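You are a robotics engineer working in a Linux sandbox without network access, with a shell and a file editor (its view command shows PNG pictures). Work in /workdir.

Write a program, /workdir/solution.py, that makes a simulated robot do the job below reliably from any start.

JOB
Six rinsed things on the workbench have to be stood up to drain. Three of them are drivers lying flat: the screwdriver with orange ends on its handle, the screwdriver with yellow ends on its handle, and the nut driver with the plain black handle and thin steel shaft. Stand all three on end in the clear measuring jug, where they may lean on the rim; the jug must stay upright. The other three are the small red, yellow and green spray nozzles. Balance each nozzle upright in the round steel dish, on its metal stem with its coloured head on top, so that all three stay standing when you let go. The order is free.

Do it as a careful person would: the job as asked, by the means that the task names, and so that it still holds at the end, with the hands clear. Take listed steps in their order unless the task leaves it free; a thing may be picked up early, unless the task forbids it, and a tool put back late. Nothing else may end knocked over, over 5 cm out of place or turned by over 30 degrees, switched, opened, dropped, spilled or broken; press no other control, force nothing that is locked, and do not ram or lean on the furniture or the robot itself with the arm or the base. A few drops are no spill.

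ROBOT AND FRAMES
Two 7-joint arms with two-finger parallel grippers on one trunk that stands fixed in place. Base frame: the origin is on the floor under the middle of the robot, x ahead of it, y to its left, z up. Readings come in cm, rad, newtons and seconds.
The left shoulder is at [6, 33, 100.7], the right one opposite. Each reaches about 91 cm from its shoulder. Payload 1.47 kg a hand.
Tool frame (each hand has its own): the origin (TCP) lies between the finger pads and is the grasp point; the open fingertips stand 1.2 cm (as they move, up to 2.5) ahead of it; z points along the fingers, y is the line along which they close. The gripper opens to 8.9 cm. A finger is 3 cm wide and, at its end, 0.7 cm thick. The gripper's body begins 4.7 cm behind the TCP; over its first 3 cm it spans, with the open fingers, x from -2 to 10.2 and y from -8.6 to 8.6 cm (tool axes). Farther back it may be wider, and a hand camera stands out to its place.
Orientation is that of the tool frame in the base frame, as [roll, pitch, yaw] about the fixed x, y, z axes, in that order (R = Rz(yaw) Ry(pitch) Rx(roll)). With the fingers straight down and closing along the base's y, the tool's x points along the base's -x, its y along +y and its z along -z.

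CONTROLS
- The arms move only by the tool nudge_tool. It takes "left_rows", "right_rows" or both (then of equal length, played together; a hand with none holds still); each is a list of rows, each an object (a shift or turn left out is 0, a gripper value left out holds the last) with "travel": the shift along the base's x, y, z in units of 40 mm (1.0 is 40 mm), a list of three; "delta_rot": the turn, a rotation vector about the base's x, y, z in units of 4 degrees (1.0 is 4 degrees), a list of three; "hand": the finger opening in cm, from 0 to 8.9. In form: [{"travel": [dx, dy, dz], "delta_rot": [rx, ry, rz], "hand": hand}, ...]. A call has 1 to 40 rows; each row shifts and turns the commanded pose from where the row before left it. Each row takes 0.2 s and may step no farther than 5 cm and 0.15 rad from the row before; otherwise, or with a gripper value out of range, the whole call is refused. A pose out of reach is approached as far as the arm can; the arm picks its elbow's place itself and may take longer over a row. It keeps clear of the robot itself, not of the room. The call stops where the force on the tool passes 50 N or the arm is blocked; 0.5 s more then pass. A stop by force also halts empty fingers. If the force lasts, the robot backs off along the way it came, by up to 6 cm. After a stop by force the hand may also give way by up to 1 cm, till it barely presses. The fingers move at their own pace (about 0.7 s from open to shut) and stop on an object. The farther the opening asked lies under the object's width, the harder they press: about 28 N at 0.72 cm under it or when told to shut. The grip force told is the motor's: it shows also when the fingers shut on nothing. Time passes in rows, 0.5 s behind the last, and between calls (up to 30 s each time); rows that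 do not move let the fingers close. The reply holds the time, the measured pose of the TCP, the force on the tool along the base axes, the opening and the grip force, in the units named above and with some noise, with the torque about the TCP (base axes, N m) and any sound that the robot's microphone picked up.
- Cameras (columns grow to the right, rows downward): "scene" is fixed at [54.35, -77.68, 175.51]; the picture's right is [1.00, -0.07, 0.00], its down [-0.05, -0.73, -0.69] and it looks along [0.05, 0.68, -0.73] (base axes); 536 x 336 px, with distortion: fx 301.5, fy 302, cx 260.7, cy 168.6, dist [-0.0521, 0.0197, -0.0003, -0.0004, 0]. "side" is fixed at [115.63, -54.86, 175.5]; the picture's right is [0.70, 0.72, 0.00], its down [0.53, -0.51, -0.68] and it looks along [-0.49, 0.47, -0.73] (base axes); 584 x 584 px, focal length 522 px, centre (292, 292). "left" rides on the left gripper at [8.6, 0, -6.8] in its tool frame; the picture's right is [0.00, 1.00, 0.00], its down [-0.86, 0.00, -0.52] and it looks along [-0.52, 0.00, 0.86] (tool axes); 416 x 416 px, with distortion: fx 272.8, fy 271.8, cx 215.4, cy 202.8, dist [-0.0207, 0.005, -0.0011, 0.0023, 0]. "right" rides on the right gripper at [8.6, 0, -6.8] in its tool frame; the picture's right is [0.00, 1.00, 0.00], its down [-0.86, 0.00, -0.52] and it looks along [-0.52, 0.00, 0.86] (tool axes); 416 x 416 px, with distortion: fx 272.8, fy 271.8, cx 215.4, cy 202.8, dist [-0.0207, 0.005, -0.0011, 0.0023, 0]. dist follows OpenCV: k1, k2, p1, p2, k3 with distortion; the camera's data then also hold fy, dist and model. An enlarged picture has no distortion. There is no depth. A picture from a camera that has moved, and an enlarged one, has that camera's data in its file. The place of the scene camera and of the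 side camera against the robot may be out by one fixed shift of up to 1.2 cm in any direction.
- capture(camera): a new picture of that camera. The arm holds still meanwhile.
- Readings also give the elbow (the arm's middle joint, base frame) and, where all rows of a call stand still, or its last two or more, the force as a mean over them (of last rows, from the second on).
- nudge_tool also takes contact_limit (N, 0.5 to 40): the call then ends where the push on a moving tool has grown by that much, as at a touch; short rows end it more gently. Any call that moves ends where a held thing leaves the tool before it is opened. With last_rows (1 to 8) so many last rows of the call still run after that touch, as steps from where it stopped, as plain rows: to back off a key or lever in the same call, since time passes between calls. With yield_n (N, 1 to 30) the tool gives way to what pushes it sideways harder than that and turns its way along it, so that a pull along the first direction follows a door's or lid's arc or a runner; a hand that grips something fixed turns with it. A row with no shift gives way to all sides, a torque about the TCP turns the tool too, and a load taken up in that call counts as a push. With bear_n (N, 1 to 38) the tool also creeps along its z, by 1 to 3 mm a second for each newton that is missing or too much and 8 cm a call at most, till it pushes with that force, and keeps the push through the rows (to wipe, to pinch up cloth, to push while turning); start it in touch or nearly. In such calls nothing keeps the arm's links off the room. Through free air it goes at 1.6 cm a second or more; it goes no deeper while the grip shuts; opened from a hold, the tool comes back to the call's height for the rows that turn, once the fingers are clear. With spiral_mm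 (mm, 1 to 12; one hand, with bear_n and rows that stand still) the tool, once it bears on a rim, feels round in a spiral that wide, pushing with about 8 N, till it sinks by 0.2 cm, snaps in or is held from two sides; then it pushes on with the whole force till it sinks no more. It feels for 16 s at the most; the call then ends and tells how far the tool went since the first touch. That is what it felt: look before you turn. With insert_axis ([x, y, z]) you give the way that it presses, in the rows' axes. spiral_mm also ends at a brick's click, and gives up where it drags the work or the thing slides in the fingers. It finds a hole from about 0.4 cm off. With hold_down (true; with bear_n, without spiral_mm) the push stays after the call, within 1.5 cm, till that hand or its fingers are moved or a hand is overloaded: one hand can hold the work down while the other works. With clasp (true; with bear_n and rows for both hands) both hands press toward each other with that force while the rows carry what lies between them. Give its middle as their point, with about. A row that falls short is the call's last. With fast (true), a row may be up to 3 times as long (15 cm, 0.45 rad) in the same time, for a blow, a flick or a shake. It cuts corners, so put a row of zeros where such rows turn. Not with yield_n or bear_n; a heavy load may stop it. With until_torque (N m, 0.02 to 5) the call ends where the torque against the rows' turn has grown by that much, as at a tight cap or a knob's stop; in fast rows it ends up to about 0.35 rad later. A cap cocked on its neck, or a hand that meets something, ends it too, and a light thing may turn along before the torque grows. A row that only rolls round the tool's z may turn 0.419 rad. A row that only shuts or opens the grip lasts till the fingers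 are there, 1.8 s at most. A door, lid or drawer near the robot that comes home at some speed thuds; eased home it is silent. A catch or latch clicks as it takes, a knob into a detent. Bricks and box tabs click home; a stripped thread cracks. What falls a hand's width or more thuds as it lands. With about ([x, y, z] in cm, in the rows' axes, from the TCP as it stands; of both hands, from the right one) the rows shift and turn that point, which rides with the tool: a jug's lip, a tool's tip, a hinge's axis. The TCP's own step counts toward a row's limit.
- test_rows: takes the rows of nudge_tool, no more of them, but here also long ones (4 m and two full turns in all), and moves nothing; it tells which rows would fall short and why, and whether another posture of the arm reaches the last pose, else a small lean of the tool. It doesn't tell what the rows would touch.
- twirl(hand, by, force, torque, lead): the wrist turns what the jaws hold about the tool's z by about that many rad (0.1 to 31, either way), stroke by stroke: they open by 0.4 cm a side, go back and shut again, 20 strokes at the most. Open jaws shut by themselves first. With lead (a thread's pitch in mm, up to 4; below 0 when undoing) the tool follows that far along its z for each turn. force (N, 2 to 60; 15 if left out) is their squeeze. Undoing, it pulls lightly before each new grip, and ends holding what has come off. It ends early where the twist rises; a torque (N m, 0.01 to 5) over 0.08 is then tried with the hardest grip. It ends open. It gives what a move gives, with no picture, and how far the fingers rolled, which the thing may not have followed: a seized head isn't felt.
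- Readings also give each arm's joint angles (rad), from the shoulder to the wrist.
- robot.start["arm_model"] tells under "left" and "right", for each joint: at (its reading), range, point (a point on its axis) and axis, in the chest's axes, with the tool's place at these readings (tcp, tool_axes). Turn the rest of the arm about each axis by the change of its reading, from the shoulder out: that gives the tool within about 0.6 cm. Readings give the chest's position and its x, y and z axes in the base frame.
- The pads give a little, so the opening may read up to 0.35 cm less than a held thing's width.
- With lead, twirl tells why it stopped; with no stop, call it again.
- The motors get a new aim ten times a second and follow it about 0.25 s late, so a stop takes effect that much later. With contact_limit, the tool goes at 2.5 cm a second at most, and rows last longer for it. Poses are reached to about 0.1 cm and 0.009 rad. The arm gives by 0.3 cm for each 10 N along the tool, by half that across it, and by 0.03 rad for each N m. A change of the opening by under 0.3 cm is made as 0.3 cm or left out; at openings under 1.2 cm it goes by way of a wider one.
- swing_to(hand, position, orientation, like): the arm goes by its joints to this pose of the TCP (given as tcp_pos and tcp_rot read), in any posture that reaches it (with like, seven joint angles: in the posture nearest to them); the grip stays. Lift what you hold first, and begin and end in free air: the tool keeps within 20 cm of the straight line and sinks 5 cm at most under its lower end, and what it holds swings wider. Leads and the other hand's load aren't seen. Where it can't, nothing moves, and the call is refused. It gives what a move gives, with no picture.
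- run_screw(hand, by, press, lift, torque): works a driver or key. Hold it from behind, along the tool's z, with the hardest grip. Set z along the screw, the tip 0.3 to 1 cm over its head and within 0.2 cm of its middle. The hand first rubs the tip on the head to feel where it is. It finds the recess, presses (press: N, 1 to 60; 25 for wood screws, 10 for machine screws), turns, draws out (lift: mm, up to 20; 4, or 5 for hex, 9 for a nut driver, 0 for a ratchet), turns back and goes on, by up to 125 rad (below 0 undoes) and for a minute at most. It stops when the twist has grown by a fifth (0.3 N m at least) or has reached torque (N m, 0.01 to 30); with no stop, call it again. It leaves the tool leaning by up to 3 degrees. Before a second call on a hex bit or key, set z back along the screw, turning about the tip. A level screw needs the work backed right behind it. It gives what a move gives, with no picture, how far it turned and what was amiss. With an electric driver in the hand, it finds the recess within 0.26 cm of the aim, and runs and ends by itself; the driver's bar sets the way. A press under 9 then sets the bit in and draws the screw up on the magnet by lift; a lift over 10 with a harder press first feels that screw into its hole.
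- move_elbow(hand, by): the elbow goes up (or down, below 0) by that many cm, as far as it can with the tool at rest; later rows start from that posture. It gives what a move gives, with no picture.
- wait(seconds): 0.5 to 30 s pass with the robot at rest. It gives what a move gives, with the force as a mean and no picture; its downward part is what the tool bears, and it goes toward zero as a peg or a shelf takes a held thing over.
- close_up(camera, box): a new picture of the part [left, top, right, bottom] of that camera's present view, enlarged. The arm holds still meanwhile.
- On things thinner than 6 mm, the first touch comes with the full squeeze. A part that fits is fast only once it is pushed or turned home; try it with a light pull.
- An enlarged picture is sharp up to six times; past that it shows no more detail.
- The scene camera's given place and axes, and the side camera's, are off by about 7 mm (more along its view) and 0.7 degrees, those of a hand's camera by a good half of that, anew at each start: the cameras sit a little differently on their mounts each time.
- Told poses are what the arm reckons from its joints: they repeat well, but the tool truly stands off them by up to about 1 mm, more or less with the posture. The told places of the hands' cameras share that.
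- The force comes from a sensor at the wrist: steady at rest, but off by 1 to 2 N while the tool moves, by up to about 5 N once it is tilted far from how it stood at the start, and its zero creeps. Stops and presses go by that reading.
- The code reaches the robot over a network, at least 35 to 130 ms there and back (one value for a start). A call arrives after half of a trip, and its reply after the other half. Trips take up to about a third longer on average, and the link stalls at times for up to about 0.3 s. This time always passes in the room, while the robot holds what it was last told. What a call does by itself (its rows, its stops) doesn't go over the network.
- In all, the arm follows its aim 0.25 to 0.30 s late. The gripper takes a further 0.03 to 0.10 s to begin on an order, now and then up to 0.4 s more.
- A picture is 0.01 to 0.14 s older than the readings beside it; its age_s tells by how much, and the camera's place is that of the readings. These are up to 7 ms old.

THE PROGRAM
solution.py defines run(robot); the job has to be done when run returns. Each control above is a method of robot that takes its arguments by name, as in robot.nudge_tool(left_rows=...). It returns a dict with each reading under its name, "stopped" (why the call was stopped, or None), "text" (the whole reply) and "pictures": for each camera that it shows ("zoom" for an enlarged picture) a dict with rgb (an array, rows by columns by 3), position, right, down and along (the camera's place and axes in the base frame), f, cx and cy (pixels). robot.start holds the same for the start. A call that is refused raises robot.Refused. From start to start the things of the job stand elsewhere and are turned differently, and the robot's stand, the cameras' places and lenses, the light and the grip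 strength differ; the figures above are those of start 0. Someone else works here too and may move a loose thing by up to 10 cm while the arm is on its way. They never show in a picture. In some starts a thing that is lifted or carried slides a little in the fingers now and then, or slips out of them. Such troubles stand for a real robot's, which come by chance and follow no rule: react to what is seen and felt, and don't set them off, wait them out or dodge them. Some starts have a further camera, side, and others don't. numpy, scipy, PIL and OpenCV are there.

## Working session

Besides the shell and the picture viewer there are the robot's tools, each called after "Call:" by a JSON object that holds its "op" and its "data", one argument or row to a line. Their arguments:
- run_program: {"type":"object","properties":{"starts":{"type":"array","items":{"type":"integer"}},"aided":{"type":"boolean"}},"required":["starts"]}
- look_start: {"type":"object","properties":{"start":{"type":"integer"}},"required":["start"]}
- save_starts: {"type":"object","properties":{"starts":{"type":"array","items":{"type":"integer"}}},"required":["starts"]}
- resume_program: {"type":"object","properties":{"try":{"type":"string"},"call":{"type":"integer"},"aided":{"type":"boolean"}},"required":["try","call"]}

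Start 0 reads:
time: 0.0
left_tcp_pos: [29.04, 13.53, 129.47]
left_tcp_rot: [-3.141, 0.0, 3.141]
left_contact_force: [0.0, 0.0, 0.0]
left_torque: [0.0, 0.0, 0.0]
left_grip_width: 8.88
left_gripper_force: 0.0
left_joint angles: [0.744, -0.284, -0.028, 1.332, -0.009, 2.094, -2.429]
left_elbow: [3.7, 35.3, 130.32]
right_tcp_pos: [34.64, -18.29, 127.58]
right_tcp_rot: [3.142, 0.002, -3.142]
right_contact_force: [0.0, 0.0, 0.0]
right_torque: [0.0, 0.0, 0.0]
right_grip_width: 8.88
right_gripper_force: 0.0
right_joint angles: [1.112, -0.314, -0.431, 1.389, -0.145, 2.035, -2.508]
right_elbow: [6.03, -37.99, 129.99]
chest position: [-0.01, -0.02, 100.68]
chest axes: [[1.0, 0.0, 0.0], [0.0, 1.0, 0.0], [0.0, 0.0, 1.0]]
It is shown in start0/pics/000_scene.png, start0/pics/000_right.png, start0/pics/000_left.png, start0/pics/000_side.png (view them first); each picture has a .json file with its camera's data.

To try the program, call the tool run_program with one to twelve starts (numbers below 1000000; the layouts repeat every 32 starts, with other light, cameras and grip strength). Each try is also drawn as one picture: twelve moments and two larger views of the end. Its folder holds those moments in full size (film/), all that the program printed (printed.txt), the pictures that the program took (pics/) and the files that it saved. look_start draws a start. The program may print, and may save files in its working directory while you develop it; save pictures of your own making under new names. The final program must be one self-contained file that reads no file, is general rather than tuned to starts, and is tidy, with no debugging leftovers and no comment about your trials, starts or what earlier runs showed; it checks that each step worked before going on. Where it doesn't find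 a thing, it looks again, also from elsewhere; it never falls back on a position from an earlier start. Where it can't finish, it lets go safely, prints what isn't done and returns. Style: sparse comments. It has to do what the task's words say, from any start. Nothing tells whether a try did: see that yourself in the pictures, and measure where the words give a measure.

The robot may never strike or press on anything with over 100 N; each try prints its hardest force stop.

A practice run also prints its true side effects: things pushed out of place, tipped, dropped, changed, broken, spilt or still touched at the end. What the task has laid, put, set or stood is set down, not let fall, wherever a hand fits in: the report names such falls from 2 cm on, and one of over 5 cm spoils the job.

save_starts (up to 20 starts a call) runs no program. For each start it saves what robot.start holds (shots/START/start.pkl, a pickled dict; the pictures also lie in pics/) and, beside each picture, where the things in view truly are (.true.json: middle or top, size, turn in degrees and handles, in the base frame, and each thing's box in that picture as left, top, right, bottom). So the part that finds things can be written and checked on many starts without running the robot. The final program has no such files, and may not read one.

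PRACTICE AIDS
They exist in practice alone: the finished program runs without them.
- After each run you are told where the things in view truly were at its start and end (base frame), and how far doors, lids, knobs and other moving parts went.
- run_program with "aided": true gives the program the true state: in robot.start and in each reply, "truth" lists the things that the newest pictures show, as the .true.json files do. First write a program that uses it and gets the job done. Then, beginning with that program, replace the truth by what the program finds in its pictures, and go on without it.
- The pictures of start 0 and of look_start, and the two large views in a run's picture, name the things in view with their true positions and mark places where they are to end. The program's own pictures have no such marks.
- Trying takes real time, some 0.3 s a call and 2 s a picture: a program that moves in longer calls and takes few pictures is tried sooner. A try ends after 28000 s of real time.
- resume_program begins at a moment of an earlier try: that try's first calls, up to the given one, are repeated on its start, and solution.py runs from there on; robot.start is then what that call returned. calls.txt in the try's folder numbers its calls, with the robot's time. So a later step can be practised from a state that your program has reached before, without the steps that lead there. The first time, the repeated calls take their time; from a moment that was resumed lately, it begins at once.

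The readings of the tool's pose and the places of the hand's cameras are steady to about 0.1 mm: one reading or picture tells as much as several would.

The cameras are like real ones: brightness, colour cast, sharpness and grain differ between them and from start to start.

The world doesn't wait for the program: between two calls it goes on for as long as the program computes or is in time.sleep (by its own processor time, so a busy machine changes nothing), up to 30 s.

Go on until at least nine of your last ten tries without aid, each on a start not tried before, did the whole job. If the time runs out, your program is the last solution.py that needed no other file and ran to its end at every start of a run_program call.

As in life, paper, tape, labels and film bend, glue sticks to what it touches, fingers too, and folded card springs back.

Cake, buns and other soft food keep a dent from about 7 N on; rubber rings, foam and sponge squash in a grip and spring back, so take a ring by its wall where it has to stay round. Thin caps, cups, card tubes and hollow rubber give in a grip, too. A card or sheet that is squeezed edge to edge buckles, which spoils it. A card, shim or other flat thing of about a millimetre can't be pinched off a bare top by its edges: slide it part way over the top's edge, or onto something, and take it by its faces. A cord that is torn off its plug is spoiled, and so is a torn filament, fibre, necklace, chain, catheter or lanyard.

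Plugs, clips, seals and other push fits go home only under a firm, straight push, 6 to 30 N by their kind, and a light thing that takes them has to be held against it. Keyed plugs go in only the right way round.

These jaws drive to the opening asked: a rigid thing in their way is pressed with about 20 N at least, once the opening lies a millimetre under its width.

```bash
cd /workdir; ls -laR . | head -50; cat start0/pics/*.json; nproc; free -g; python3 -c "import cv2, scipy, numpy, PIL; print(cv2.__version__, scipy.__version__, numpy.__version__)"; pip list 2>/dev/null
```

```text
.:
total 16
drwxr-xr-x  4 agent agent 4096 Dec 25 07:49 .
drwxr-xr-x 22 root  root  4096 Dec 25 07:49 ..
drwxr-xr-x  2 agent agent 4096 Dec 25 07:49 pics
drwxr-xr-x  3 agent agent 4096 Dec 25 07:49 start0

./pics:
total 8
drwxr-xr-x 2 agent agent 4096 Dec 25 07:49 .
drwxr-xr-x 4 agent agent 4096 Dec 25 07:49 ..

./start0:
total 12
drwxr-xr-x 3 agent agent 4096 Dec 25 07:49 .
drwxr-xr-x 4 agent agent 4096 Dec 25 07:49 ..
drwxr-xr-x 2 agent agent 4096 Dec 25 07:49 pics

./start0/pics:
total 1252
drwxr-xr-x 2 agent agent   4096 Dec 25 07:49 .
drwxr-xr-x 3 agent agent   4096 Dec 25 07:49 ..
-rw-r--r-- 1 agent agent    272 Jan  1  1970 000_left.json
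-rw-r--r-- 1 agent agent 207163 Jan  1  1970 000_left.png
-rw-r--r-- 1 agent agent    273 Jan  1  1970 000_right.json
-rw-r--r-- 1 agent agent 239262 Jan  1  1970 000_right.png
-rw-r--r-- 1 agent agent    275 Jan  1  1970 000_scene.json
-rw-r--r-- 1 agent agent 295435 Jan  1  1970 000_scene.png
-rw-r--r-- 1 agent agent    196 Jan  1  1970 000_side.json
-rw-r--r-- 1 agent agent 506011 Jan  1  1970 000_side.png
{"position": [20.36, 13.57, 136.22], "right": [0.0013, 1.0, -0.001], "down": [0.8559, -0.0006, 0.5171], "along": [0.5171, -0.0015, -0.8559], "f": 272.8, "cx": 215.4, "cy": 202.8, "fy": 271.8, "dist": [-0.0207, 0.005, -0.0011, 0.0023, 0], "model": "radial", "age_s": 0.122}{"position": [26.08, -18.27, 134.38], "right": [0.001, 1.0, -0.0004], "down": [0.8553, -0.0006, 0.5181], "along": [0.5181, -0.0009, -0.8553], "f": 272.8, "cx": 215.4, "cy": 202.8, "fy": 271.8, "dist": [-0.0207, 0.005, -0.0011, 0.0023, 0], "model": "radial", "age_s": 0.102}{"position": [54.35, -77.68, 175.51], "right": [0.9977, -0.0673, 0.0], "down": [-0.049, -0.7262, -0.6857], "along": [0.0461, 0.6842, -0.7279], "f": 301.5, "cx": 260.7, "cy": 168.6, "fy": 302.0, "dist": [-0.0521, 0.0197, -0.0003, -0.0004, 0], "model": "radial", "age_s": 0.11}{"position": [115.63, -54.86, 175.5], "right": [0.6977, 0.7164, 0.0], "down": [0.5262, -0.5125, -0.6786], "along": [-0.4861, 0.4734, -0.7345], "f": 521.9, "cx": 292.0, "cy": 292.0, "age_s": 0.107}2
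               total        used        free      shared  buff/cache   available
Mem:               3           0           3           0           0           3
Swap:              0           0           0
4.12.0 1.16.1 2.3.5
```

View /workdir/start0/pics/000_scene.png

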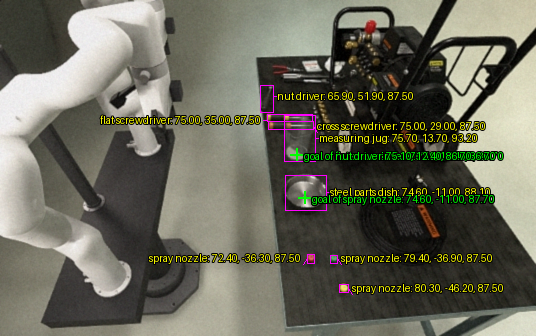

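View /workdir/start0/pics/000_right.png

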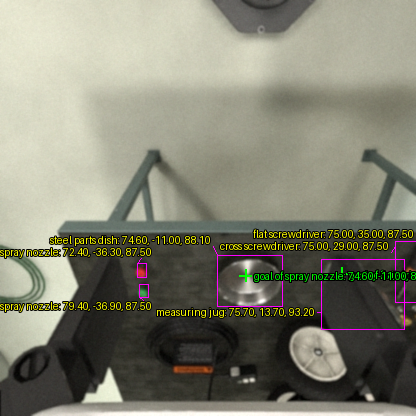

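View /workdir/start0/pics/000_left.png

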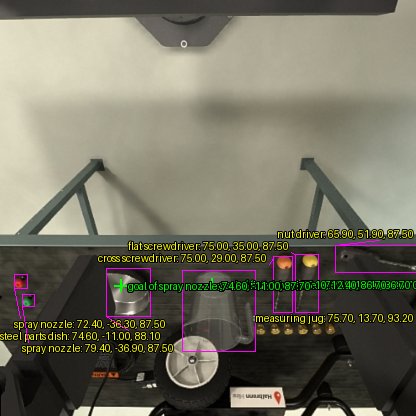

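View /workdir/start0/pics/000_side.png

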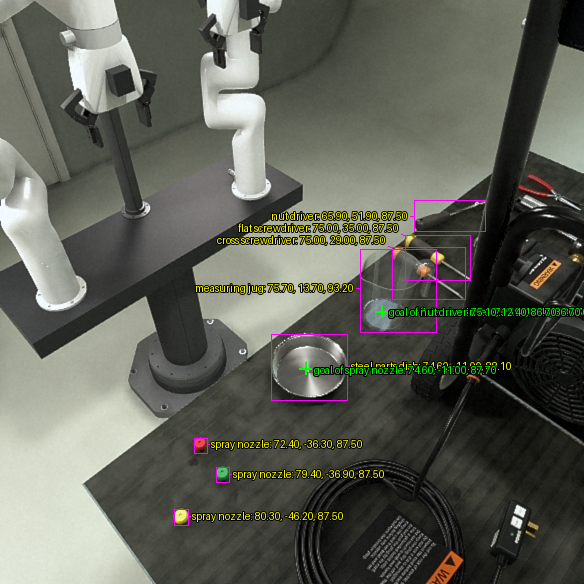

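Call:
{"op": "save_starts", "data": {
  "starts": [0,1,2,3,4,5,6,7,8,9,10,11,12,13,14,15]
}}

```text
shots/0: start.pkl, pics/000_scene.true.json, pics/000_right.true.json, pics/000_left.true.json, pics/000_side.true.json
shots/1: start.pkl, pics/000_scene.true.json, pics/000_right.true.json, pics/000_left.true.json, pics/000_side.true.json
shots/2: start.pkl, pics/000_scene.true.json, pics/000_right.true.json, pics/000_left.true.json, pics/000_side.true.json
shots/3: start.pkl, pics/000_scene.true.json, pics/000_right.true.json, pics/000_left.true.json, pics/000_side.true.json
shots/4: start.pkl, pics/000_scene.true.json, pics/000_right.true.json, pics/000_left.true.json, pics/000_side.true.json
shots/5: start.pkl, pics/000_scene.true.json, pics/000_right.true.json, pics/000_left.true.json, pics/000_side.true.json
shots/6: start.pkl, pics/000_scene.true.json, pics/000_right.true.json, pics/000_left.true.json, pics/000_side.true.json
shots/7: start.pkl, pics/000_scene.true.json, pics/000_right.true.json, pics/000_left.true.json, pics/000_side.true.json
shots/8: start.pkl, pics/000_scene.true.json, pics/000_right.true.json, pics/000_left.true.json, pics/000_side.true.json
shots/9: start.pkl, pics/000_scene.true.json, pics/000_right.true.json, pics/000_left.true.json, pics/000_side.true.json
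shots/10: start.pkl, pics/000_scene.true.json, pics/000_right.true.json, pics/000_left.true.json, pics/000_side.true.json
shots/11: start.pkl, pics/000_scene.true.json, pics/000_right.true.json, pics/000_left.true.json, pics/000_side.true.json
shots/12: start.pkl, pics/000_scene.true.json, pics/000_right.true.json, pics/000_left.true.json, pics/000_side.true.json
shots/13: start.pkl, pics/000_scene.true.json, pics/000_right.true.json, pics/000_left.true.json, pics/000_side.true.json
shots/14: start.pkl, pics/000_scene.true.json, pics/000_right.true.json, pics/000_left.true.json, pics/000_side.true.json
shots/15: start.pkl, pics/000_scene.true.json, pics/000_right.true.json, pics/000_left.true.json, pics/000_side.true.json
```

```bash
cd /workdir; cat shots/0/pics/000_scene.true.json; echo; python3 -c "
import pickle
d=pickle.load(open('shots/0/start.pkl','rb'))
for k,v in d.items():
    if k=='pictures':
        for c,p in v.items(): print(c,{a:(b if a!='rgb' else b.shape) for a,b in p.items()})
    else: print(k,':',v)
"
```

```text
{"time_s": 0.0, "things": [{"name": "cross screwdriver", "centre": [75.0, 29.0, 87.5], "size": [20.4, 3.4, 3.1], "yaw": 0.0, "tilt": 0, "foot_top_z": [86.0, 89.1], "handles": [[69.4, 29.0, 87.5]], "box": [268, 121, 313, 129]}, {"name": "measuring jug", "centre": [75.7, 13.7, 93.2], "size": [17.3, 12.0, 14.5], "yaw": 65.0, "tilt": 0, "foot_top_z": [86.0, 100.5], "handles": [[79.1, 21.0, 94.0]], "box": [284, 115, 315, 161]}, {"name": "flat screwdriver", "centre": [75.0, 35.0, 87.5], "size": [21.4, 3.4, 3.1], "yaw": 0.0, "tilt": 0, "foot_top_z": [86.0, 89.1], "handles": [[69.0, 35.0, 87.5]], "box": [267, 114, 312, 121]}, {"name": "nut driver", "centre": [65.9, 51.9, 87.5], "size": [22.9, 3.4, 3.0], "yaw": 75.0, "tilt": 0, "foot_top_z": [86.0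, 89.0], "handles": [[64.1, 45.3, 87.5]], "box": [260, 85, 273, 112]}, {"name": "spray nozzle", "centre": [72.4, -36.3, 87.5], "size": [2.2, 2.2, 3.1], "yaw": -29.0, "tilt": 0, "foot_top_z": [86.0, 89.1], "box": [307, 254, 314, 263]}, {"name": "steel parts dish", "centre": [74.6, -11.0, 88.1], "size": [15.0, 14.6, 4.2], "yaw": 113.0, "tilt": 0, "foot_top_z": [86.0, 90.2], "box": [285, 175, 326, 210]}, {"name": "spray nozzle", "centre": [80.3, -46.2, 87.5], "size": [2.2, 2.2, 3.1], "yaw": 46.0, "tilt": 0, "foot_top_z": [86.0, 89.1], "box": [339, 284, 348, 292]}, {"name": "spray nozzle", "centre": [79.4, -36.9, 87.5], "size": [2.2, 2.2, 3.1], "yaw": 22.0, "tilt": 0, "foot_top_z": [86.0, 89.1], "box": [330, 255, 337, 263]}]}
stopped : None
text : time: 0.0
left_tcp_pos: [29.04, 13.53, 129.47]
left_tcp_rot: [-3.141, 0.0, 3.141]
left_contact_force: [0.0, 0.0, 0.0]
left_torque: [0.0, 0.0, 0.0]
left_grip_width: 8.88
left_gripper_force: 0.0
left_joint angles: [0.744, -0.284, -0.028, 1.332, -0.009, 2.094, -2.429]
left_elbow: [3.7, 35.3, 130.32]
right_tcp_pos: [34.64, -18.29, 127.58]
right_tcp_rot: [3.142, 0.002, -3.142]
right_contact_force: [0.0, 0.0, 0.0]
right_torque: [0.0, 0.0, 0.0]
right_grip_width: 8.88
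right_gripper_force: 0.0
right_joint angles: [1.112, -0.314, -0.431, 1.389, -0.145, 2.035, -2.508]
right_elbow: [6.03, -37.99, 129.99]
chest position: [-0.01, -0.02, 100.68]
chest axes: [[1.0, 0.0, 0.0], [0.0, 1.0, 0.0], [0.0, 0.0, 1.0]]
time : 0.0
left_tcp_pos : [29.04, 13.53, 129.47]
left_tcp_rot : [-3.141, 0.0, 3.141]
left_contact_force : [0.0, 0.0, 0.0]
left_torque : [0.0, 0.0, 0.0]
left_grip_width : 8.88
left_gripper_force : 0.0
left_joint angles : [0.744, -0.284, -0.028, 1.332, -0.009, 2.094, -2.429]
left_elbow : [3.7, 35.3, 130.32]
right_tcp_pos : [34.64, -18.29, 127.58]
right_tcp_rot : [3.142, 0.002, -3.142]
right_contact_force : [0.0, 0.0, 0.0]
right_torque : [0.0, 0.0, 0.0]
right_grip_width : 8.88
right_gripper_force : 0.0
right_joint angles : [1.112, -0.314, -0.431, 1.389, -0.145, 2.035, -2.508]
right_elbow : [6.03, -37.99, 129.99]
chest position : [-0.01, -0.02, 100.68]
chest axes : [[1.0, 0.0, 0.0], [0.0, 1.0, 0.0], [0.0, 0.0, 1.0]]
scene {'position': array([ 54.35, -77.68, 175.51]), 'right': array([ 0.9977, -0.0673,  0.    ]), 'down': array([-0.049 , -0.7262, -0.6857]), 'along': array([ 0.0461,  0.6842, -0.7279]), 'f': 301.5, 'cx': 260.7, 'cy': 168.6, 'fy': 302.0, 'dist': array([-0.0521,  0.0197, -0.0003, -0.0004,  0.    ]), 'model': 'radial', 'age_s': 0.11, 'rgb': (336, 536, 3)}
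right {'position': array([ 26.08, -18.27, 134.38]), 'right': array([ 1.e-03,  1.e+00, -4.e-04]), 'down': array([ 8.553e-01, -6.000e-04,  5.181e-01]), 'along': array([ 0.5181, -0.0009, -0.8553]), 'f': 272.8, 'cx': 215.4, 'cy': 202.8, 'fy': 271.8, 'dist': array([-0.0207,  0.005 , -0.0011,  0.0023,  0.    ]), 'model': 'radial', 'age_s': 0.102, 'rgb': (416, 416, 3)}
left {'position': array([ 20.36,  13.57, 136.22]), 'right': array([ 0.0013,  1.    , -0.001 ]), 'down': array([ 8.559e-01, -6.000e-04,  5.171e-01]), 'along': array([ 0.5171, -0.0015, -0.8559]), 'f': 272.8, 'cx': 215.4, 'cy': 202.8, 'fy': 271.8, 'dist': array([-0.0207,  0.005 , -0.0011,  0.0023,  0.    ]), 'model': 'radial', 'age_s': 0.122, 'rgb': (416, 416, 3)}
side {'position': array([115.63, -54.86, 175.5 ]), 'right': array([0.6977, 0.7164, 0.    ]), 'down': array([ 0.5262, -0.5125, -0.6786]), 'along': array([-0.4861,  0.4734, -0.7345]), 'f': 521.9, 'cx': 292.0, 'cy': 292.0, 'age_s': 0.107, 'rgb': (584, 584, 3)}
arm_model : {'left': {'at': [0.74438, -0.28519, -0.02845, 1.33169, -0.00908, 2.09492, -2.42897], 'range': [[-3.05433, 3.05433], [-2.02458, 2.05949], [-3.05433, 3.05433], [-0.05236, 3.15905], [-3.05433, 3.05433], [-1.65806, 3.10669], [-3.05433, 3.05433]], 'point': [[6.0, 33.0, 0.0], [6.0, 33.0, 0.0], [-0.06, 38.58, 28.12], [3.74, 35.28, 29.59], [23.29, 18.49, 53.44], [23.29, 18.49, 53.44], [29.04, 13.52, 43.74]], 'axis': [[0.0, 0.0, -1.0], [0.6775, 0.7355, 0.0], [0.2069, -0.1906, -0.9596], [0.6572, 0.7537, -0.008], [-0.6552, 0.566, -0.5004], [0.6538, 0.7567, -0.0001], [0.0001, 0.0, 1.0]], 'slides': [False, False, False, False, False, False, False], 'tcp': [29.04, 13.52, 28.76], 'tool_axes': [[-1.0, 0.0, 0.0001], [0.0, 1.0, 0.0], [-0.0001, 0.0, -1.0]]}, 'right': {'at': [1.1116, -0.31416, -0.4304, 1.38893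, -0.14486, 2.03453, -2.50734], 'range': [[-3.05433, 3.05433], [-2.02458, 2.05949], [-3.05433, 3.05433], [-0.05236, 3.15905], [-3.05433, 3.05433], [-1.65806, 3.10669], [-3.05433, 3.05433]], 'point': [[6.0, -33.0, 0.0], [6.0, -33.0, 0.0], [1.99, -41.12, 27.87], [5.96, -38.02, 29.34], [28.51, -22.8, 51.55], [28.51, -22.8, 51.55], [34.64, -18.29, 41.86]], 'axis': [[0.0, 0.0, 1.0], [-0.8964, 0.4433, 0.0], [-0.137, -0.277, 0.9511], [-0.6388, 0.7585, 0.1289], [0.7198, 0.5301, 0.4482], [-0.5929, 0.8053, -0.0002], [0.0009, 0.0005, -1.0]], 'slides': [False, False, False, False, False, False, False], 'tcp': [34.65, -18.29, 26.88], 'tool_axes': [[-1.0, -0.0004, -0.0009], [-0.0004, 1.0, 0.0005], [0.0009, 0.0005, -1.0]]}}
```

```bash
cd /workdir; cat > tl.py <<'E'
import json,sys,glob,pickle
for s in range(32):
    try: d=pickle.load(open(f'shots/{s}/start.pkl','rb'))
    except: continue
    print('==',s,list(d['pictures']), d['left_tcp_pos'], d['right_tcp_pos'], d['chest position'], d['pictures']['scene']['position'], d['pictures']['scene']['f'],d['pictures']['left']['f'], d['pictures']['left']['rgb'].shape)
    th={}
    for f in glob.glob(f'shots/{s}/pics/*.true.json'):
        for t in json.load(open(f))['things']:
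            th[(t['name'],tuple(t['centre']))]=t
    for k in sorted(th):
        t=th[k]; print('  ',t['name'],t['centre'],t['size'],t['yaw'],t['tilt'],t['foot_top_z'],t.get('handles'))
E
python3 tl.py
python3 -c "
from PIL import Image
ims=[Image.open(f'shots/{s}/pics/000_scene.png') for s in range(12)]
W=Image.new('RGB',(536*3,336*4))
for i,m in enumerate(ims): W.paste(m,(i%3*536,i//3*336))
W.save('m.png')"
```

```text
== 0 ['scene', 'right', 'left', 'side'] [29.04, 13.53, 129.47] [34.64, -18.29, 127.58] [-0.01, -0.02, 100.68] [ 54.35 -77.68 175.51] 301.5 272.8 (416, 416, 3)
   cross screwdriver [75.0, 29.0, 87.5] [20.4, 3.4, 3.1] 0.0 0 [86.0, 89.1] [[69.4, 29.0, 87.5]]
   flat screwdriver [75.0, 35.0, 87.5] [21.4, 3.4, 3.1] 0.0 0 [86.0, 89.1] [[69.0, 35.0, 87.5]]
   measuring jug [75.7, 13.7, 93.2] [17.3, 12.0, 14.5] 65.0 0 [86.0, 100.5] [[79.1, 21.0, 94.0]]
   nut driver [65.9, 51.9, 87.5] [22.9, 3.4, 3.0] 75.0 0 [86.0, 89.0] [[64.1, 45.3, 87.5]]
   spray nozzle [72.4, -36.3, 87.5] [2.2, 2.2, 3.1] -29.0 0 [86.0, 89.1] None
   spray nozzle [79.4, -36.9, 87.5] [2.2, 2.2, 3.1] 22.0 0 [86.0, 89.1] None
   spray nozzle [80.3, -46.2, 87.5] [2.2, 2.2, 3.1] 46.0 0 [86.0, 89.1] None
   steel parts dish [74.6, -11.0, 88.1] [15.0, 14.6, 4.2] 113.0 0 [86.0, 90.2] None
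== 1 ['scene', 'right', 'left', 'side'] [35.63, 16.34, 123.64] [29.72, -11.73, 126.97] [-0.02, -0.0, 100.69] [ 66.85 -68.73 183.7 ] 292.3 272.8 (416, 416, 3)
   cross screwdriver [65.0, 19.0, 87.5] [20.4, 3.4, 3.1] 0.0 0 [86.0, 89.1] [[59.4, 19.0, 87.5]]
   flat screwdriver [63.0, 35.5, 87.5] [21.4, 3.4, 3.1] -84.0 0 [86.0, 89.1] [[62.3, 41.5, 87.5]]
   measuring jug [63.1, 4.1, 93.2] [17.3, 12.0, 14.5] -48.0 0 [86.0, 100.5] [[68.5, -1.9, 94.0]]
   nut driver [73.1, 39.6, 87.5] [22.9, 3.4, 3.0] -86.0 0 [86.0, 89.0] [[72.7, 46.4, 87.5]]
   spray nozzle [56.2, -28.8, 87.5] [2.2, 2.2, 3.1] -164.0 0 [86.0, 89.1] None
   spray nozzle [64.3, -42.2, 87.5] [2.2, 2.2, 3.1] -32.0 0 [86.0, 89.1] None
   spray nozzle [75.4, -47.1, 87.5] [2.2, 2.2, 3.1] 67.0 0 [86.0, 89.1] None
   steel parts dish [59.5, -17.2, 88.1] [15.0, 14.6, 4.2] 15.0 0 [86.0, 90.2] None
== 2 ['scene', 'right', 'left', 'side'] [31.74, -4.6, 119.58] [25.95, -38.34, 128.38] [0.01, 0.01, 100.72] [ -10.46 -104.68  159.07] 291.4 272.8 (416, 416, 3)
   cross screwdriver [70.0, -29.0, 87.5] [20.4, 3.4, 3.1] -45.0 0 [86.0, 89.1] [[66.0, -25.0, 87.5]]
   flat screwdriver [74.3, -24.7, 87.5] [21.4, 3.4, 3.1] -45.0 0 [86.0, 89.1] [[70.0, -20.5, 87.5]]
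   measuring jug [62.0, -41.1, 93.2] [17.3, 12.0, 14.5] 52.0 0 [86.0, 100.5] [[66.9, -34.8, 94.0]]
   nut driver [83.2, -8.0, 87.5] [22.9, 3.4, 3.0] 52.0 0 [86.0, 89.0] [[79.0, -13.4, 87.5]]
   spray nozzle [15.1, -78.1, 87.5] [2.2, 2.2, 3.1] 158.0 0 [86.0, 89.1] None
   spray nozzle [24.2, -76.1, 87.5] [2.2, 2.2, 3.1] 58.0 0 [86.0, 89.1] None
   spray nozzle [28.9, -55.1, 87.5] [2.2, 2.2, 3.1] -109.0 0 [86.0, 89.1] None
   steel parts dish [47.7, -58.5, 88.1] [15.0, 14.6, 4.2] -21.0 0 [86.0, 90.2] None
== 3 ['scene', 'right', 'left', 'side'] [31.2, 7.31, 127.6] [27.08, -17.08, 130.92] [0.0, -0.0, 100.7] [ 31.56 -82.02 169.69] 301.2 272.8 (416, 416, 3)
   cross screwdriver [70.0, 24.0, 87.5] [20.4, 3.4, 3.1] 0.0 0 [86.0, 89.1] [[64.4, 24.0, 87.5]]
   flat screwdriver [70.0, 30.0, 87.5] [21.4, 3.4, 3.1] 0.0 0 [86.0, 89.1] [[64.0, 30.0, 87.5]]
   measuring jug [75.3, 3.8, 93.2] [17.3, 12.0, 14.5] 23.0 0 [86.0, 100.5] [[82.8, 6.9, 94.0]]
   nut driver [70.0, 45.2, 87.5] [22.9, 3.4, 3.0] -70.0 0 [86.0, 89.0] [[67.7, 51.6, 87.5]]
   spray nozzle [59.3, -55.3, 87.5] [2.2, 2.2, 3.1] 79.0 0 [86.0, 89.1] None
   spray nozzle [65.2, -45.0, 87.5] [2.2, 2.2, 3.1] -25.0 0 [86.0, 89.1] None
   spray nozzle [81.9, -13.4, 87.5] [2.2, 2.2, 3.1] -67.0 0 [86.0, 89.1] None
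   steel parts dish [65.5, -29.6, 88.1] [15.0, 14.6, 4.2] 5.0 0 [86.0, 90.2] None
== 4 ['scene', 'right', 'left', 'side'] [37.57, 11.2, 119.5] [35.06, -17.5, 123.97] [-0.0, 0.01, 100.72] [109.35  49.7  184.64] 358.7 272.8 (416, 416, 3)
   cross screwdriver [65.0, 24.0, 87.5] [20.4, 3.4, 3.1] 0.0 0 [86.0, 89.1] [[59.4, 24.0, 87.5]]
   flat screwdriver [65.0, 30.0, 87.5] [21.4, 3.4, 3.1] 0.0 0 [86.0, 89.1] [[59.0, 30.0, 87.5]]
   measuring jug [60.1, 8.0, 93.2] [17.3, 12.0, 14.5] 174.0 0 [86.0, 100.5] [[52.2, 8.9, 94.0]]
   nut driver [67.0, 45.7, 87.5] [22.9, 3.4, 3.0] -121.0 0 [86.0, 89.0] [[70.5, 51.5, 87.5]]
   spray nozzle [62.8, -40.3, 87.5] [2.2, 2.2, 3.1] -3.0 0 [86.0, 89.1] None
   spray nozzle [69.9, -24.5, 87.5] [2.2, 2.2, 3.1] 169.0 0 [86.0, 89.1] None
   spray nozzle [73.5, -42.4, 87.5] [2.2, 2.2, 3.1] 168.0 0 [86.0, 89.1] None
   steel parts dish [72.9, -13.3, 88.1] [15.0, 14.6, 4.2] -172.0 0 [86.0, 90.2] None
== 5 ['scene', 'right', 'left', 'side'] [29.63, 12.32, 131.22] [35.0, -17.53, 126.57] [-0.0, 0.01, 100.7] [ 38.83 -57.82 192.98] 344.6 272.8 (416, 416, 3)
   cross screwdriver [70.0, 24.0, 87.5] [20.4, 3.4, 3.1] 0.0 0 [86.0, 89.1] [[64.4, 24.0, 87.5]]
   flat screwdriver [70.0, 30.0, 87.5] [21.4, 3.4, 3.1] 0.0 0 [86.0, 89.1] [[64.0, 30.0, 87.5]]
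   measuring jug [70.3, 10.7, 93.2] [17.3, 12.0, 14.5] 148.0 0 [86.0, 100.5] [[63.4, 14.9, 94.0]]
   nut driver [66.2, 44.7, 87.5] [22.9, 3.4, 3.0] -88.0 0 [86.0, 89.0] [[66.0, 51.5, 87.5]]
   spray nozzle [63.5, -32.3, 87.5] [2.2, 2.2, 3.1] 7.0 0 [86.0, 89.1] None
   spray nozzle [75.9, -40.8, 87.5] [2.2, 2.2, 3.1] 168.0 0 [86.0, 89.1] None
   spray nozzle [81.4, -45.4, 87.5] [2.2, 2.2, 3.1] 123.0 0 [86.0, 89.1] None
   steel parts dish [69.8, -15.3, 88.1] [15.0, 14.6, 4.2] -100.0 0 [86.0, 90.2] None
== 6 ['scene', 'right', 'left', 'side'] [26.47, 54.08, 127.5] [30.02, -11.19, 125.66] [-0.01, 0.02, 100.69] [ 76.92 -69.2  166.46] 293.0 272.8 (416, 416, 3)
   cross screwdriver [65.2, 28.7, 87.5] [20.4, 3.4, 3.1] -180.0 0 [86.0, 89.1] [[70.9, 28.7, 87.5]]
   flat screwdriver [65.6, 44.7, 87.5] [21.4, 3.4, 3.1] -169.0 0 [86.0, 89.1] [[71.5, 45.9, 87.5]]
   measuring jug [66.2, 10.2, 93.2] [17.3, 12.0, 14.5] 153.0 0 [86.0, 100.5] [[59.1, 13.9, 94.0]]
   nut driver [70.0, 36.0, 87.5] [22.9, 3.4, 3.0] 0.0 0 [86.0, 89.0] [[63.2, 36.0, 87.5]]
   spray nozzle [60.1, -17.7, 87.5] [2.2, 2.2, 3.1] -4.0 0 [86.0, 89.1] None
   spray nozzle [60.5, -33.2, 87.5] [2.2, 2.2, 3.1] -106.0 0 [86.0, 89.1] None
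   spray nozzle [71.7, -27.8, 87.5] [2.2, 2.2, 3.1] -115.0 0 [86.0, 89.1] None
   steel parts dish [76.0, -13.0, 88.1] [15.0, 14.6, 4.2] -114.0 0 [86.0, 90.2] None
== 7 ['scene', 'right', 'left', 'side'] [29.1, 51.24, 125.25] [28.83, -13.91, 127.07] [-0.0, -0.01, 100.69] [129.3   67.93 205.35] 432.6 272.8 (416, 416, 3)
   cross screwdriver [70.0, 19.0, 87.5] [20.4, 3.4, 3.1] 0.0 0 [86.0, 89.1] [[64.4, 19.0, 87.5]]
   flat screwdriver [70.0, 25.0, 87.5] [21.4, 3.4, 3.1] 0.0 0 [86.0, 89.1] [[64.0, 25.0, 87.5]]
   measuring jug [66.5, 1.8, 93.2] [17.3, 12.0, 14.5] -155.0 0 [86.0, 100.5] [[59.2, -1.6, 94.0]]
   nut driver [66.2, 40.3, 87.5] [22.9, 3.4, 3.0] 66.0 0 [86.0, 89.0] [[63.5, 34.0, 87.5]]
   spray nozzle [61.9, -29.9, 87.5] [2.2, 2.2, 3.1] -35.0 0 [86.0, 89.1] None
   spray nozzle [70.8, -56.6, 87.5] [2.2, 2.2, 3.1] -150.0 0 [86.0, 89.1] None
   spray nozzle [72.6, -28.1, 87.5] [2.2, 2.2, 3.1] -113.0 0 [86.0, 89.1] None
   steel parts dish [70.0, -17.0, 88.1] [15.0, 14.6, 4.2] -90.0 0 [86.0, 90.2] None
== 8 ['scene', 'right', 'left', 'side'] [29.78, 11.87, 128.76] [36.88, -13.13, 119.58] [0.01, 0.0, 100.71] [ 61.89 -78.45 161.2 ] 299.8 272.8 (416, 416, 3)
   cross screwdriver [61.2, 28.9, 87.5] [20.4, 3.4, 3.1] 5.0 0 [86.0, 89.1] [[55.6, 28.4, 87.5]]
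   flat screwdriver [62.9, 44.3, 87.5] [21.4, 3.4, 3.1] 13.0 0 [86.0, 89.1] [[57.0, 42.9, 87.5]]
   measuring jug [63.4, 9.2, 93.2] [17.3, 12.0, 14.5] -49.0 0 [86.0, 100.5] [[68.6, 3.1, 94.0]]
   nut driver [65.0, 36.0, 87.5] [22.9, 3.4, 3.0] 0.0 0 [86.0, 89.0] [[58.2, 36.0, 87.5]]
   spray nozzle [56.7, -36.6, 87.5] [2.2, 2.2, 3.1] 74.0 0 [86.0, 89.1] None
   spray nozzle [69.1, -41.2, 87.5] [2.2, 2.2, 3.1] 54.0 0 [86.0, 89.1] None
   spray nozzle [76.4, -17.6, 87.5] [2.2, 2.2, 3.1] 116.0 0 [86.0, 89.1] None
   steel parts dish [64.2, -13.8, 88.1] [15.0, 14.6, 4.2] -180.0 0 [86.0, 90.2] None
== 9 ['scene', 'right', 'left', 'side'] [29.1, 13.56, 127.67] [36.18, -14.98, 123.28] [0.01, -0.01, 100.7] [ 99.5   79.63 207.53] 432.6 272.8 (416, 416, 3)
   cross screwdriver [65.0, 24.0, 87.5] [20.4, 3.4, 3.1] 0.0 0 [86.0, 89.1] [[59.4, 24.0, 87.5]]
   flat screwdriver [65.0, 30.0, 87.5] [21.4, 3.4, 3.1] 0.0 0 [86.0, 89.1] [[59.0, 30.0, 87.5]]
   measuring jug [65.5, 9.5, 93.2] [17.3, 12.0, 14.5] 94.0 0 [86.0, 100.5] [[64.9, 17.5, 94.0]]
   nut driver [60.8, 43.7, 87.5] [22.9, 3.4, 3.0] 37.0 0 [86.0, 89.0] [[55.4, 39.6, 87.5]]
   spray nozzle [55.1, -9.9, 87.5] [2.2, 2.2, 3.1] 86.0 0 [86.0, 89.1] None
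   spray nozzle [56.1, -39.6, 87.5] [2.2, 2.2, 3.1] 117.0 0 [86.0, 89.1] None
   spray nozzle [59.2, -45.3, 87.5] [2.2, 2.2, 3.1] 147.0 0 [86.0, 89.1] None
   steel parts dish [65.5, -22.9, 88.1] [15.0, 14.6, 4.2] -85.0 0 [86.0, 90.2] None
== 10 ['scene', 'right', 'left', 'side'] [36.92, 13.21, 123.46] [30.62, -9.54, 128.07] [-0.02, 0.01, 100.7] [120.48  23.1  183.79] 345.7 272.8 (416, 416, 3)
   cross screwdriver [70.0, 24.0, 87.5] [20.4, 3.4, 3.1] 0.0 0 [86.0, 89.1] [[64.4, 24.0, 87.5]]
   flat screwdriver [69.1, 36.3, 87.5] [21.4, 3.4, 3.1] -155.0 0 [86.0, 89.1] [[74.6, 38.8, 87.5]]
   measuring jug [71.0, 10.5, 93.2] [17.3, 12.0, 14.5] -90.0 0 [86.0, 100.5] [[71.0, 2.5, 94.0]]
   nut driver [70.4, 50.2, 87.5] [22.9, 3.4, 3.0] 3.0 0 [86.0, 89.0] [[63.6, 49.8, 87.5]]
   spray nozzle [63.3, -45.3, 87.5] [2.2, 2.2, 3.1] 120.0 0 [86.0, 89.1] None
   spray nozzle [64.0, -36.9, 87.5] [2.2, 2.2, 3.1] 79.0 0 [86.0, 89.1] None
   spray nozzle [70.9, -22.8, 87.5] [2.2, 2.2, 3.1] 0.0 0 [86.0, 89.1] None
   steel parts dish [76.1, -9.4, 88.1] [15.0, 14.6, 4.2] -29.0 0 [86.0, 90.2] None
== 11 ['scene', 'right', 'left', 'side'] [29.18, 13.25, 129.26] [29.02, -13.44, 131.35] [-0.01, -0.0, 100.69] [ 28.96  84.72 159.96] 356.4 272.8 (416, 416, 3)
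   cross screwdriver [75.0, 29.0, 87.5] [20.4, 3.4, 3.1] 0.0 0 [86.0, 89.1] [[69.4, 29.0, 87.5]]
   flat screwdriver [75.0, 35.0, 87.5] [21.4, 3.4, 3.1] 0.0 0 [86.0, 89.1] [[69.0, 35.0, 87.5]]
   measuring jug [78.1, 12.1, 93.2] [17.3, 12.0, 14.5] 85.0 0 [86.0, 100.5] [[78.8, 20.1, 94.0]]
   nut driver [77.6, 48.8, 87.5] [22.9, 3.4, 3.0] 3.0 0 [86.0, 89.0] [[70.8, 48.5, 87.5]]
   spray nozzle [65.3, -27.8, 87.5] [2.2, 2.2, 3.1] -38.0 0 [86.0, 89.1] None
   spray nozzle [74.2, -43.4, 87.5] [2.2, 2.2, 3.1] -143.0 0 [86.0, 89.1] None
   spray nozzle [84.6, -38.1, 87.5] [2.2, 2.2, 3.1] -174.0 0 [86.0, 89.1] None
   steel parts dish [77.6, -22.8, 88.1] [15.0, 14.6, 4.2] 93.0 0 [86.0, 90.2] None
== 12 ['scene', 'right', 'left', 'side'] [36.04, 15.38, 125.06] [33.7, -20.05, 128.0] [-0.02, 0.01, 100.69] [ 41.6  -62.83 181.21] 293.0 272.8 (416, 416, 3)
   cross screwdriver [62.1, 16.4, 87.5] [20.4, 3.4, 3.1] 88.0 0 [86.0, 89.1] [[61.9, 10.8, 87.5]]
   flat screwdriver [68.3, 32.7, 87.5] [21.4, 3.4, 3.1] 180.0 0 [86.0, 89.1] [[74.3, 32.7, 87.5]]
   measuring jug [78.3, 4.9, 93.2] [17.3, 12.0, 14.5] 179.0 0 [86.0, 100.5] [[70.3, 5.1, 94.0]]
   nut driver [69.1, 42.0, 87.5] [22.9, 3.4, 3.0] 2.0 0 [86.0, 89.0] [[62.3, 41.8, 87.5]]
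   spray nozzle [60.8, -47.7, 87.5] [2.2, 2.2, 3.1] 28.0 0 [86.0, 89.1] None
   spray nozzle [71.5, -29.4, 87.5] [2.2, 2.2, 3.1] 131.0 0 [86.0, 89.1] None
   spray nozzle [73.9, -42.0, 87.5] [2.2, 2.2, 3.1] 126.0 0 [86.0, 89.1] None
   steel parts dish [69.2, -15.4, 88.1] [15.0, 14.6, 4.2] 92.0 0 [86.0, 90.2] None
== 13 ['scene', 'right', 'left', 'side'] [37.35, 11.67, 124.47] [27.76, -15.93, 130.17] [-0.0, -0.0, 100.69] [ 92.59 -71.74 181.29] 291.5 272.8 (416, 416, 3)
   cross screwdriver [72.0, 24.9, 87.5] [20.4, 3.4, 3.1] -17.0 0 [86.0, 89.1] [[66.6, 26.6, 87.5]]
   flat screwdriver [72.2, 46.3, 87.5] [21.4, 3.4, 3.1] -6.0 0 [86.0, 89.1] [[66.2, 46.9, 87.5]]
   measuring jug [73.6, 4.1, 93.2] [17.3, 12.0, 14.5] -9.0 0 [86.0, 100.5] [[81.6, 2.8, 94.0]]
   nut driver [72.0, 36.8, 87.5] [22.9, 3.4, 3.0] -10.0 0 [86.0, 89.0] [[65.3, 38.0, 87.5]]
   spray nozzle [65.4, -35.0, 87.5] [2.2, 2.2, 3.1] 10.0 0 [86.0, 89.1] None
   spray nozzle [72.4, -58.0, 87.5] [2.2, 2.2, 3.1] 7.0 0 [86.0, 89.1] None
   spray nozzle [80.5, -49.5, 87.5] [2.2, 2.2, 3.1] 87.0 0 [86.0, 89.1] None
   steel parts dish [74.9, -14.7, 88.1] [15.0, 14.6, 4.2] 176.0 0 [86.0, 90.2] None
== 14 ['scene', 'right', 'left', 'side'] [30.47, 9.87, 129.14] [36.05, -15.31, 125.21] [0.0, -0.01, 100.71] [ 79.82  10.62 207.51] 369.6 272.8 (416, 416, 3)
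   cross screwdriver [65.0, 24.0, 87.5] [20.4, 3.4, 3.1] 0.0 0 [86.0, 89.1] [[59.4, 24.0, 87.5]]
   flat screwdriver [65.0, 30.0, 87.5] [21.4, 3.4, 3.1] 0.0 0 [86.0, 89.1] [[59.0, 30.0, 87.5]]
   measuring jug [64.2, 7.8, 93.2] [17.3, 12.0, 14.5] 176.0 0 [86.0, 100.5] [[56.2, 8.4, 94.0]]
   nut driver [66.7, 50.3, 87.5] [22.9, 3.4, 3.0] 165.0 0 [86.0, 89.0] [[73.3, 48.6, 87.5]]
   spray nozzle [55.4, -45.0, 87.5] [2.2, 2.2, 3.1] 73.0 0 [86.0, 89.1] None
   spray nozzle [58.1, -28.6, 87.5] [2.2, 2.2, 3.1] -70.0 0 [86.0, 89.1] None
   spray nozzle [58.2, -50.0, 87.5] [2.2, 2.2, 3.1] -119.0 0 [86.0, 89.1] None
   steel parts dish [69.2, -13.5, 88.1] [15.0, 14.6, 4.2] 29.0 0 [86.0, 90.2] None
== 15 ['scene', 'right', 'left', 'side'] [36.19, 14.97, 119.67] [37.21, -12.13, 122.25] [-0.02, -0.0, 100.68] [108.37  34.2  190.05] 365.6 272.8 (416, 416, 3)
   cross screwdriver [65.0, 29.0, 87.5] [20.4, 3.4, 3.1] 0.0 0 [86.0, 89.1] [[59.4, 29.0, 87.5]]
   flat screwdriver [65.0, 35.0, 87.5] [21.4, 3.4, 3.1] 0.0 0 [86.0, 89.1] [[59.0, 35.0, 87.5]]
   measuring jug [66.5, 11.5, 93.2] [17.3, 12.0, 14.5] -123.0 0 [86.0, 100.5] [[62.2, 4.7, 94.0]]
   nut driver [63.2, 48.7, 87.5] [22.9, 3.4, 3.0] -151.0 0 [86.0, 89.0] [[69.1, 52.0, 87.5]]
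   spray nozzle [54.8, -37.8, 87.5] [2.2, 2.2, 3.1] 158.0 0 [86.0, 89.1] None
   spray nozzle [61.6, -48.8, 87.5] [2.2, 2.2, 3.1] 54.0 0 [86.0, 89.1] None
   spray nozzle [74.0, -12.7, 87.5] [2.2, 2.2, 3.1] -55.0 0 [86.0, 89.1] None
   steel parts dish [58.6, -9.3, 88.1] [15.0, 14.6, 4.2] -172.0 0 [86.0, 90.2] None
```

View /workdir/m.png

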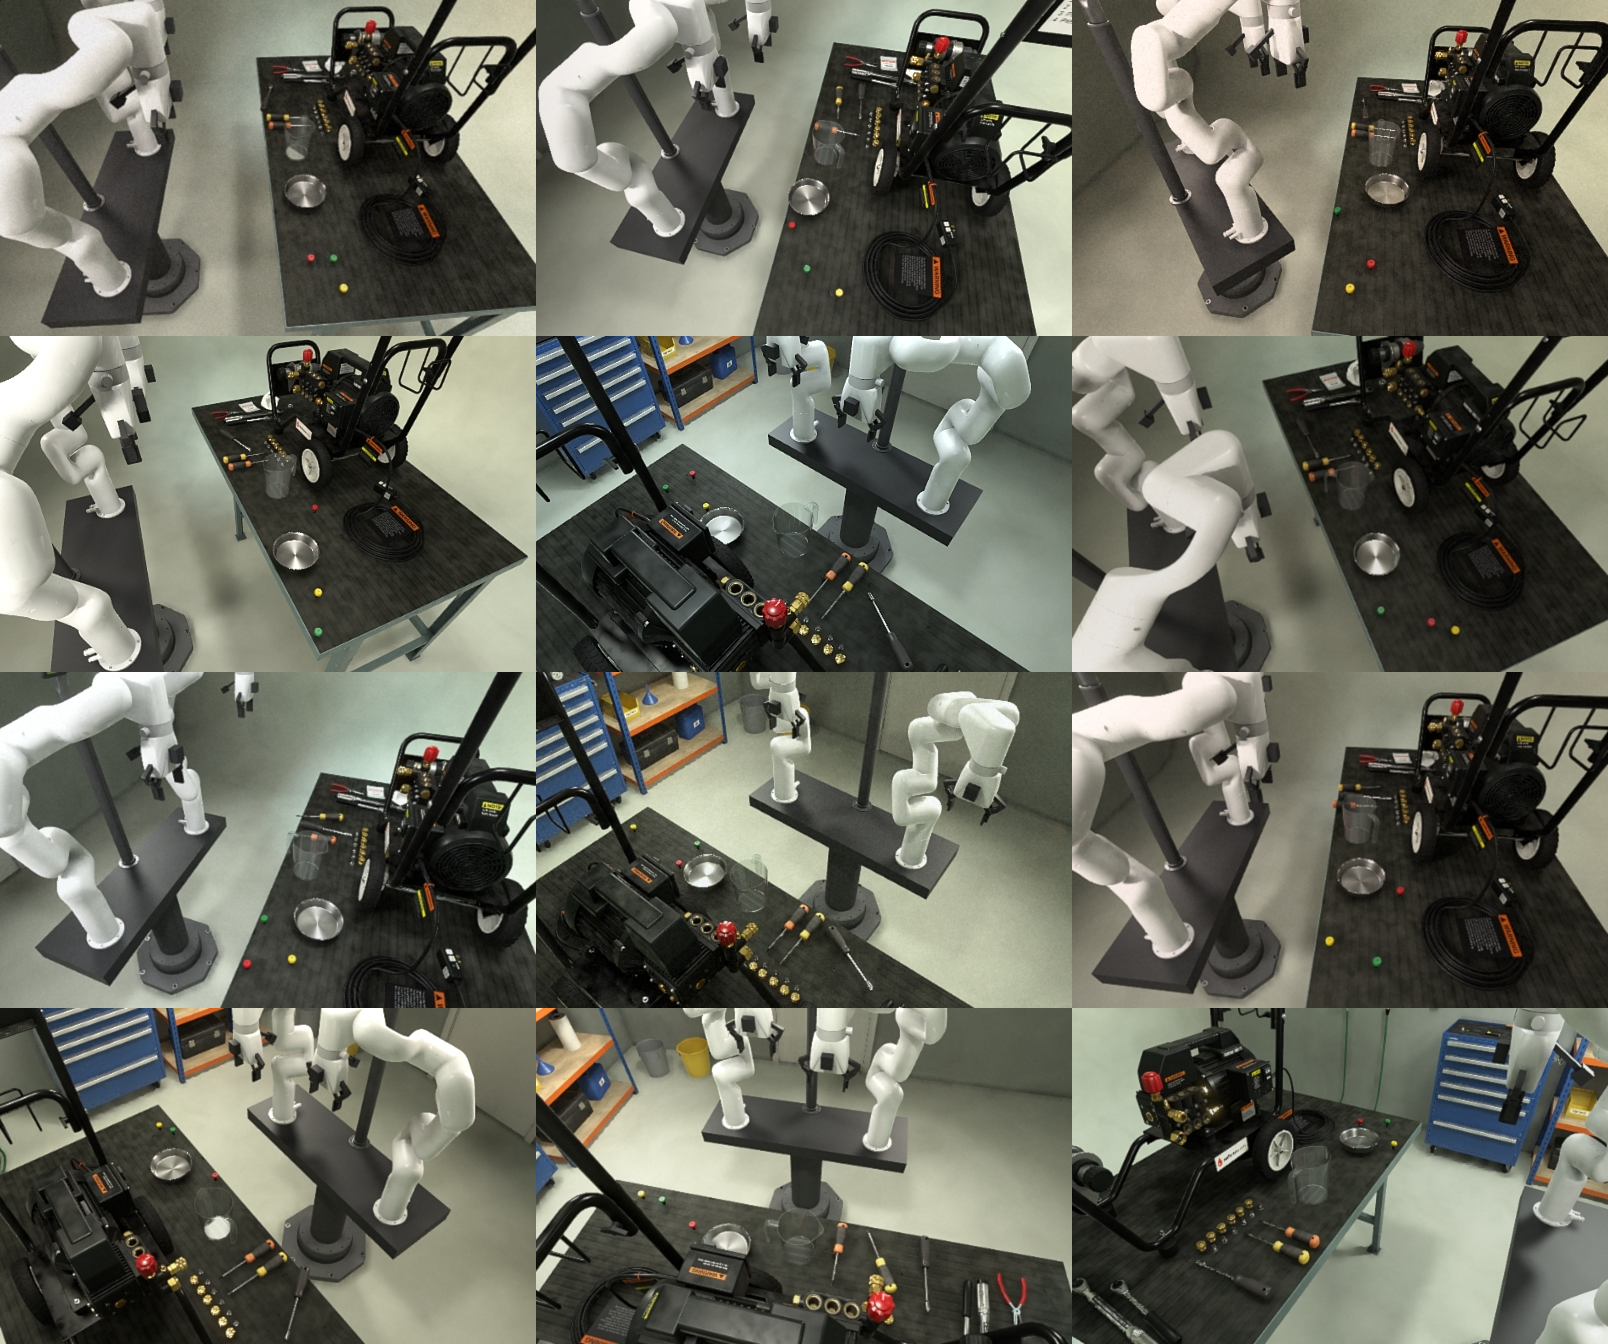

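Call:
{"op": "save_starts", "data": {
  "starts": [16,17,18,19,20,21,22,23,24,25,26,27,28,29,30,31]
}}

```text
shots/16: start.pkl, pics/000_scene.true.json, pics/000_right.true.json, pics/000_left.true.json, pics/000_side.true.json
shots/17: start.pkl, pics/000_scene.true.json, pics/000_right.true.json, pics/000_left.true.json, pics/000_side.true.json
shots/18: start.pkl, pics/000_scene.true.json, pics/000_right.true.json, pics/000_left.true.json, pics/000_side.true.json
shots/19: start.pkl, pics/000_scene.true.json, pics/000_right.true.json, pics/000_left.true.json, pics/000_side.true.json
shots/20: start.pkl, pics/000_scene.true.json, pics/000_right.true.json, pics/000_left.true.json, pics/000_side.true.json
shots/21: start.pkl, pics/000_scene.true.json, pics/000_right.true.json, pics/000_left.true.json, pics/000_side.true.json
shots/22: start.pkl, pics/000_scene.true.json, pics/000_right.true.json, pics/000_left.true.json, pics/000_side.true.json
shots/23: start.pkl, pics/000_scene.true.json, pics/000_right.true.json, pics/000_left.true.json, pics/000_side.true.json
shots/24: start.pkl, pics/000_scene.true.json, pics/000_right.true.json, pics/000_left.true.json, pics/000_side.true.json
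shots/25: start.pkl, pics/000_scene.true.json, pics/000_right.true.json, pics/000_left.true.json, pics/000_side.true.json
shots/26: start.pkl, pics/000_scene.true.json, pics/000_right.true.json, pics/000_left.true.json, pics/000_side.true.json
shots/27: start.pkl, pics/000_scene.true.json, pics/000_right.true.json, pics/000_left.true.json, pics/000_side.true.json
shots/28: start.pkl, pics/000_scene.true.json, pics/000_right.true.json, pics/000_left.true.json, pics/000_side.true.json
shots/29: start.pkl, pics/000_scene.true.json, pics/000_right.true.json, pics/000_left.true.json, pics/000_side.true.json
shots/30: start.pkl, pics/000_scene.true.json, pics/000_right.true.json, pics/000_left.true.json, pics/000_side.true.json
shots/31: start.pkl, pics/000_scene.true.json, pics/000_right.true.json, pics/000_left.true.json, pics/000_side.true.json
```

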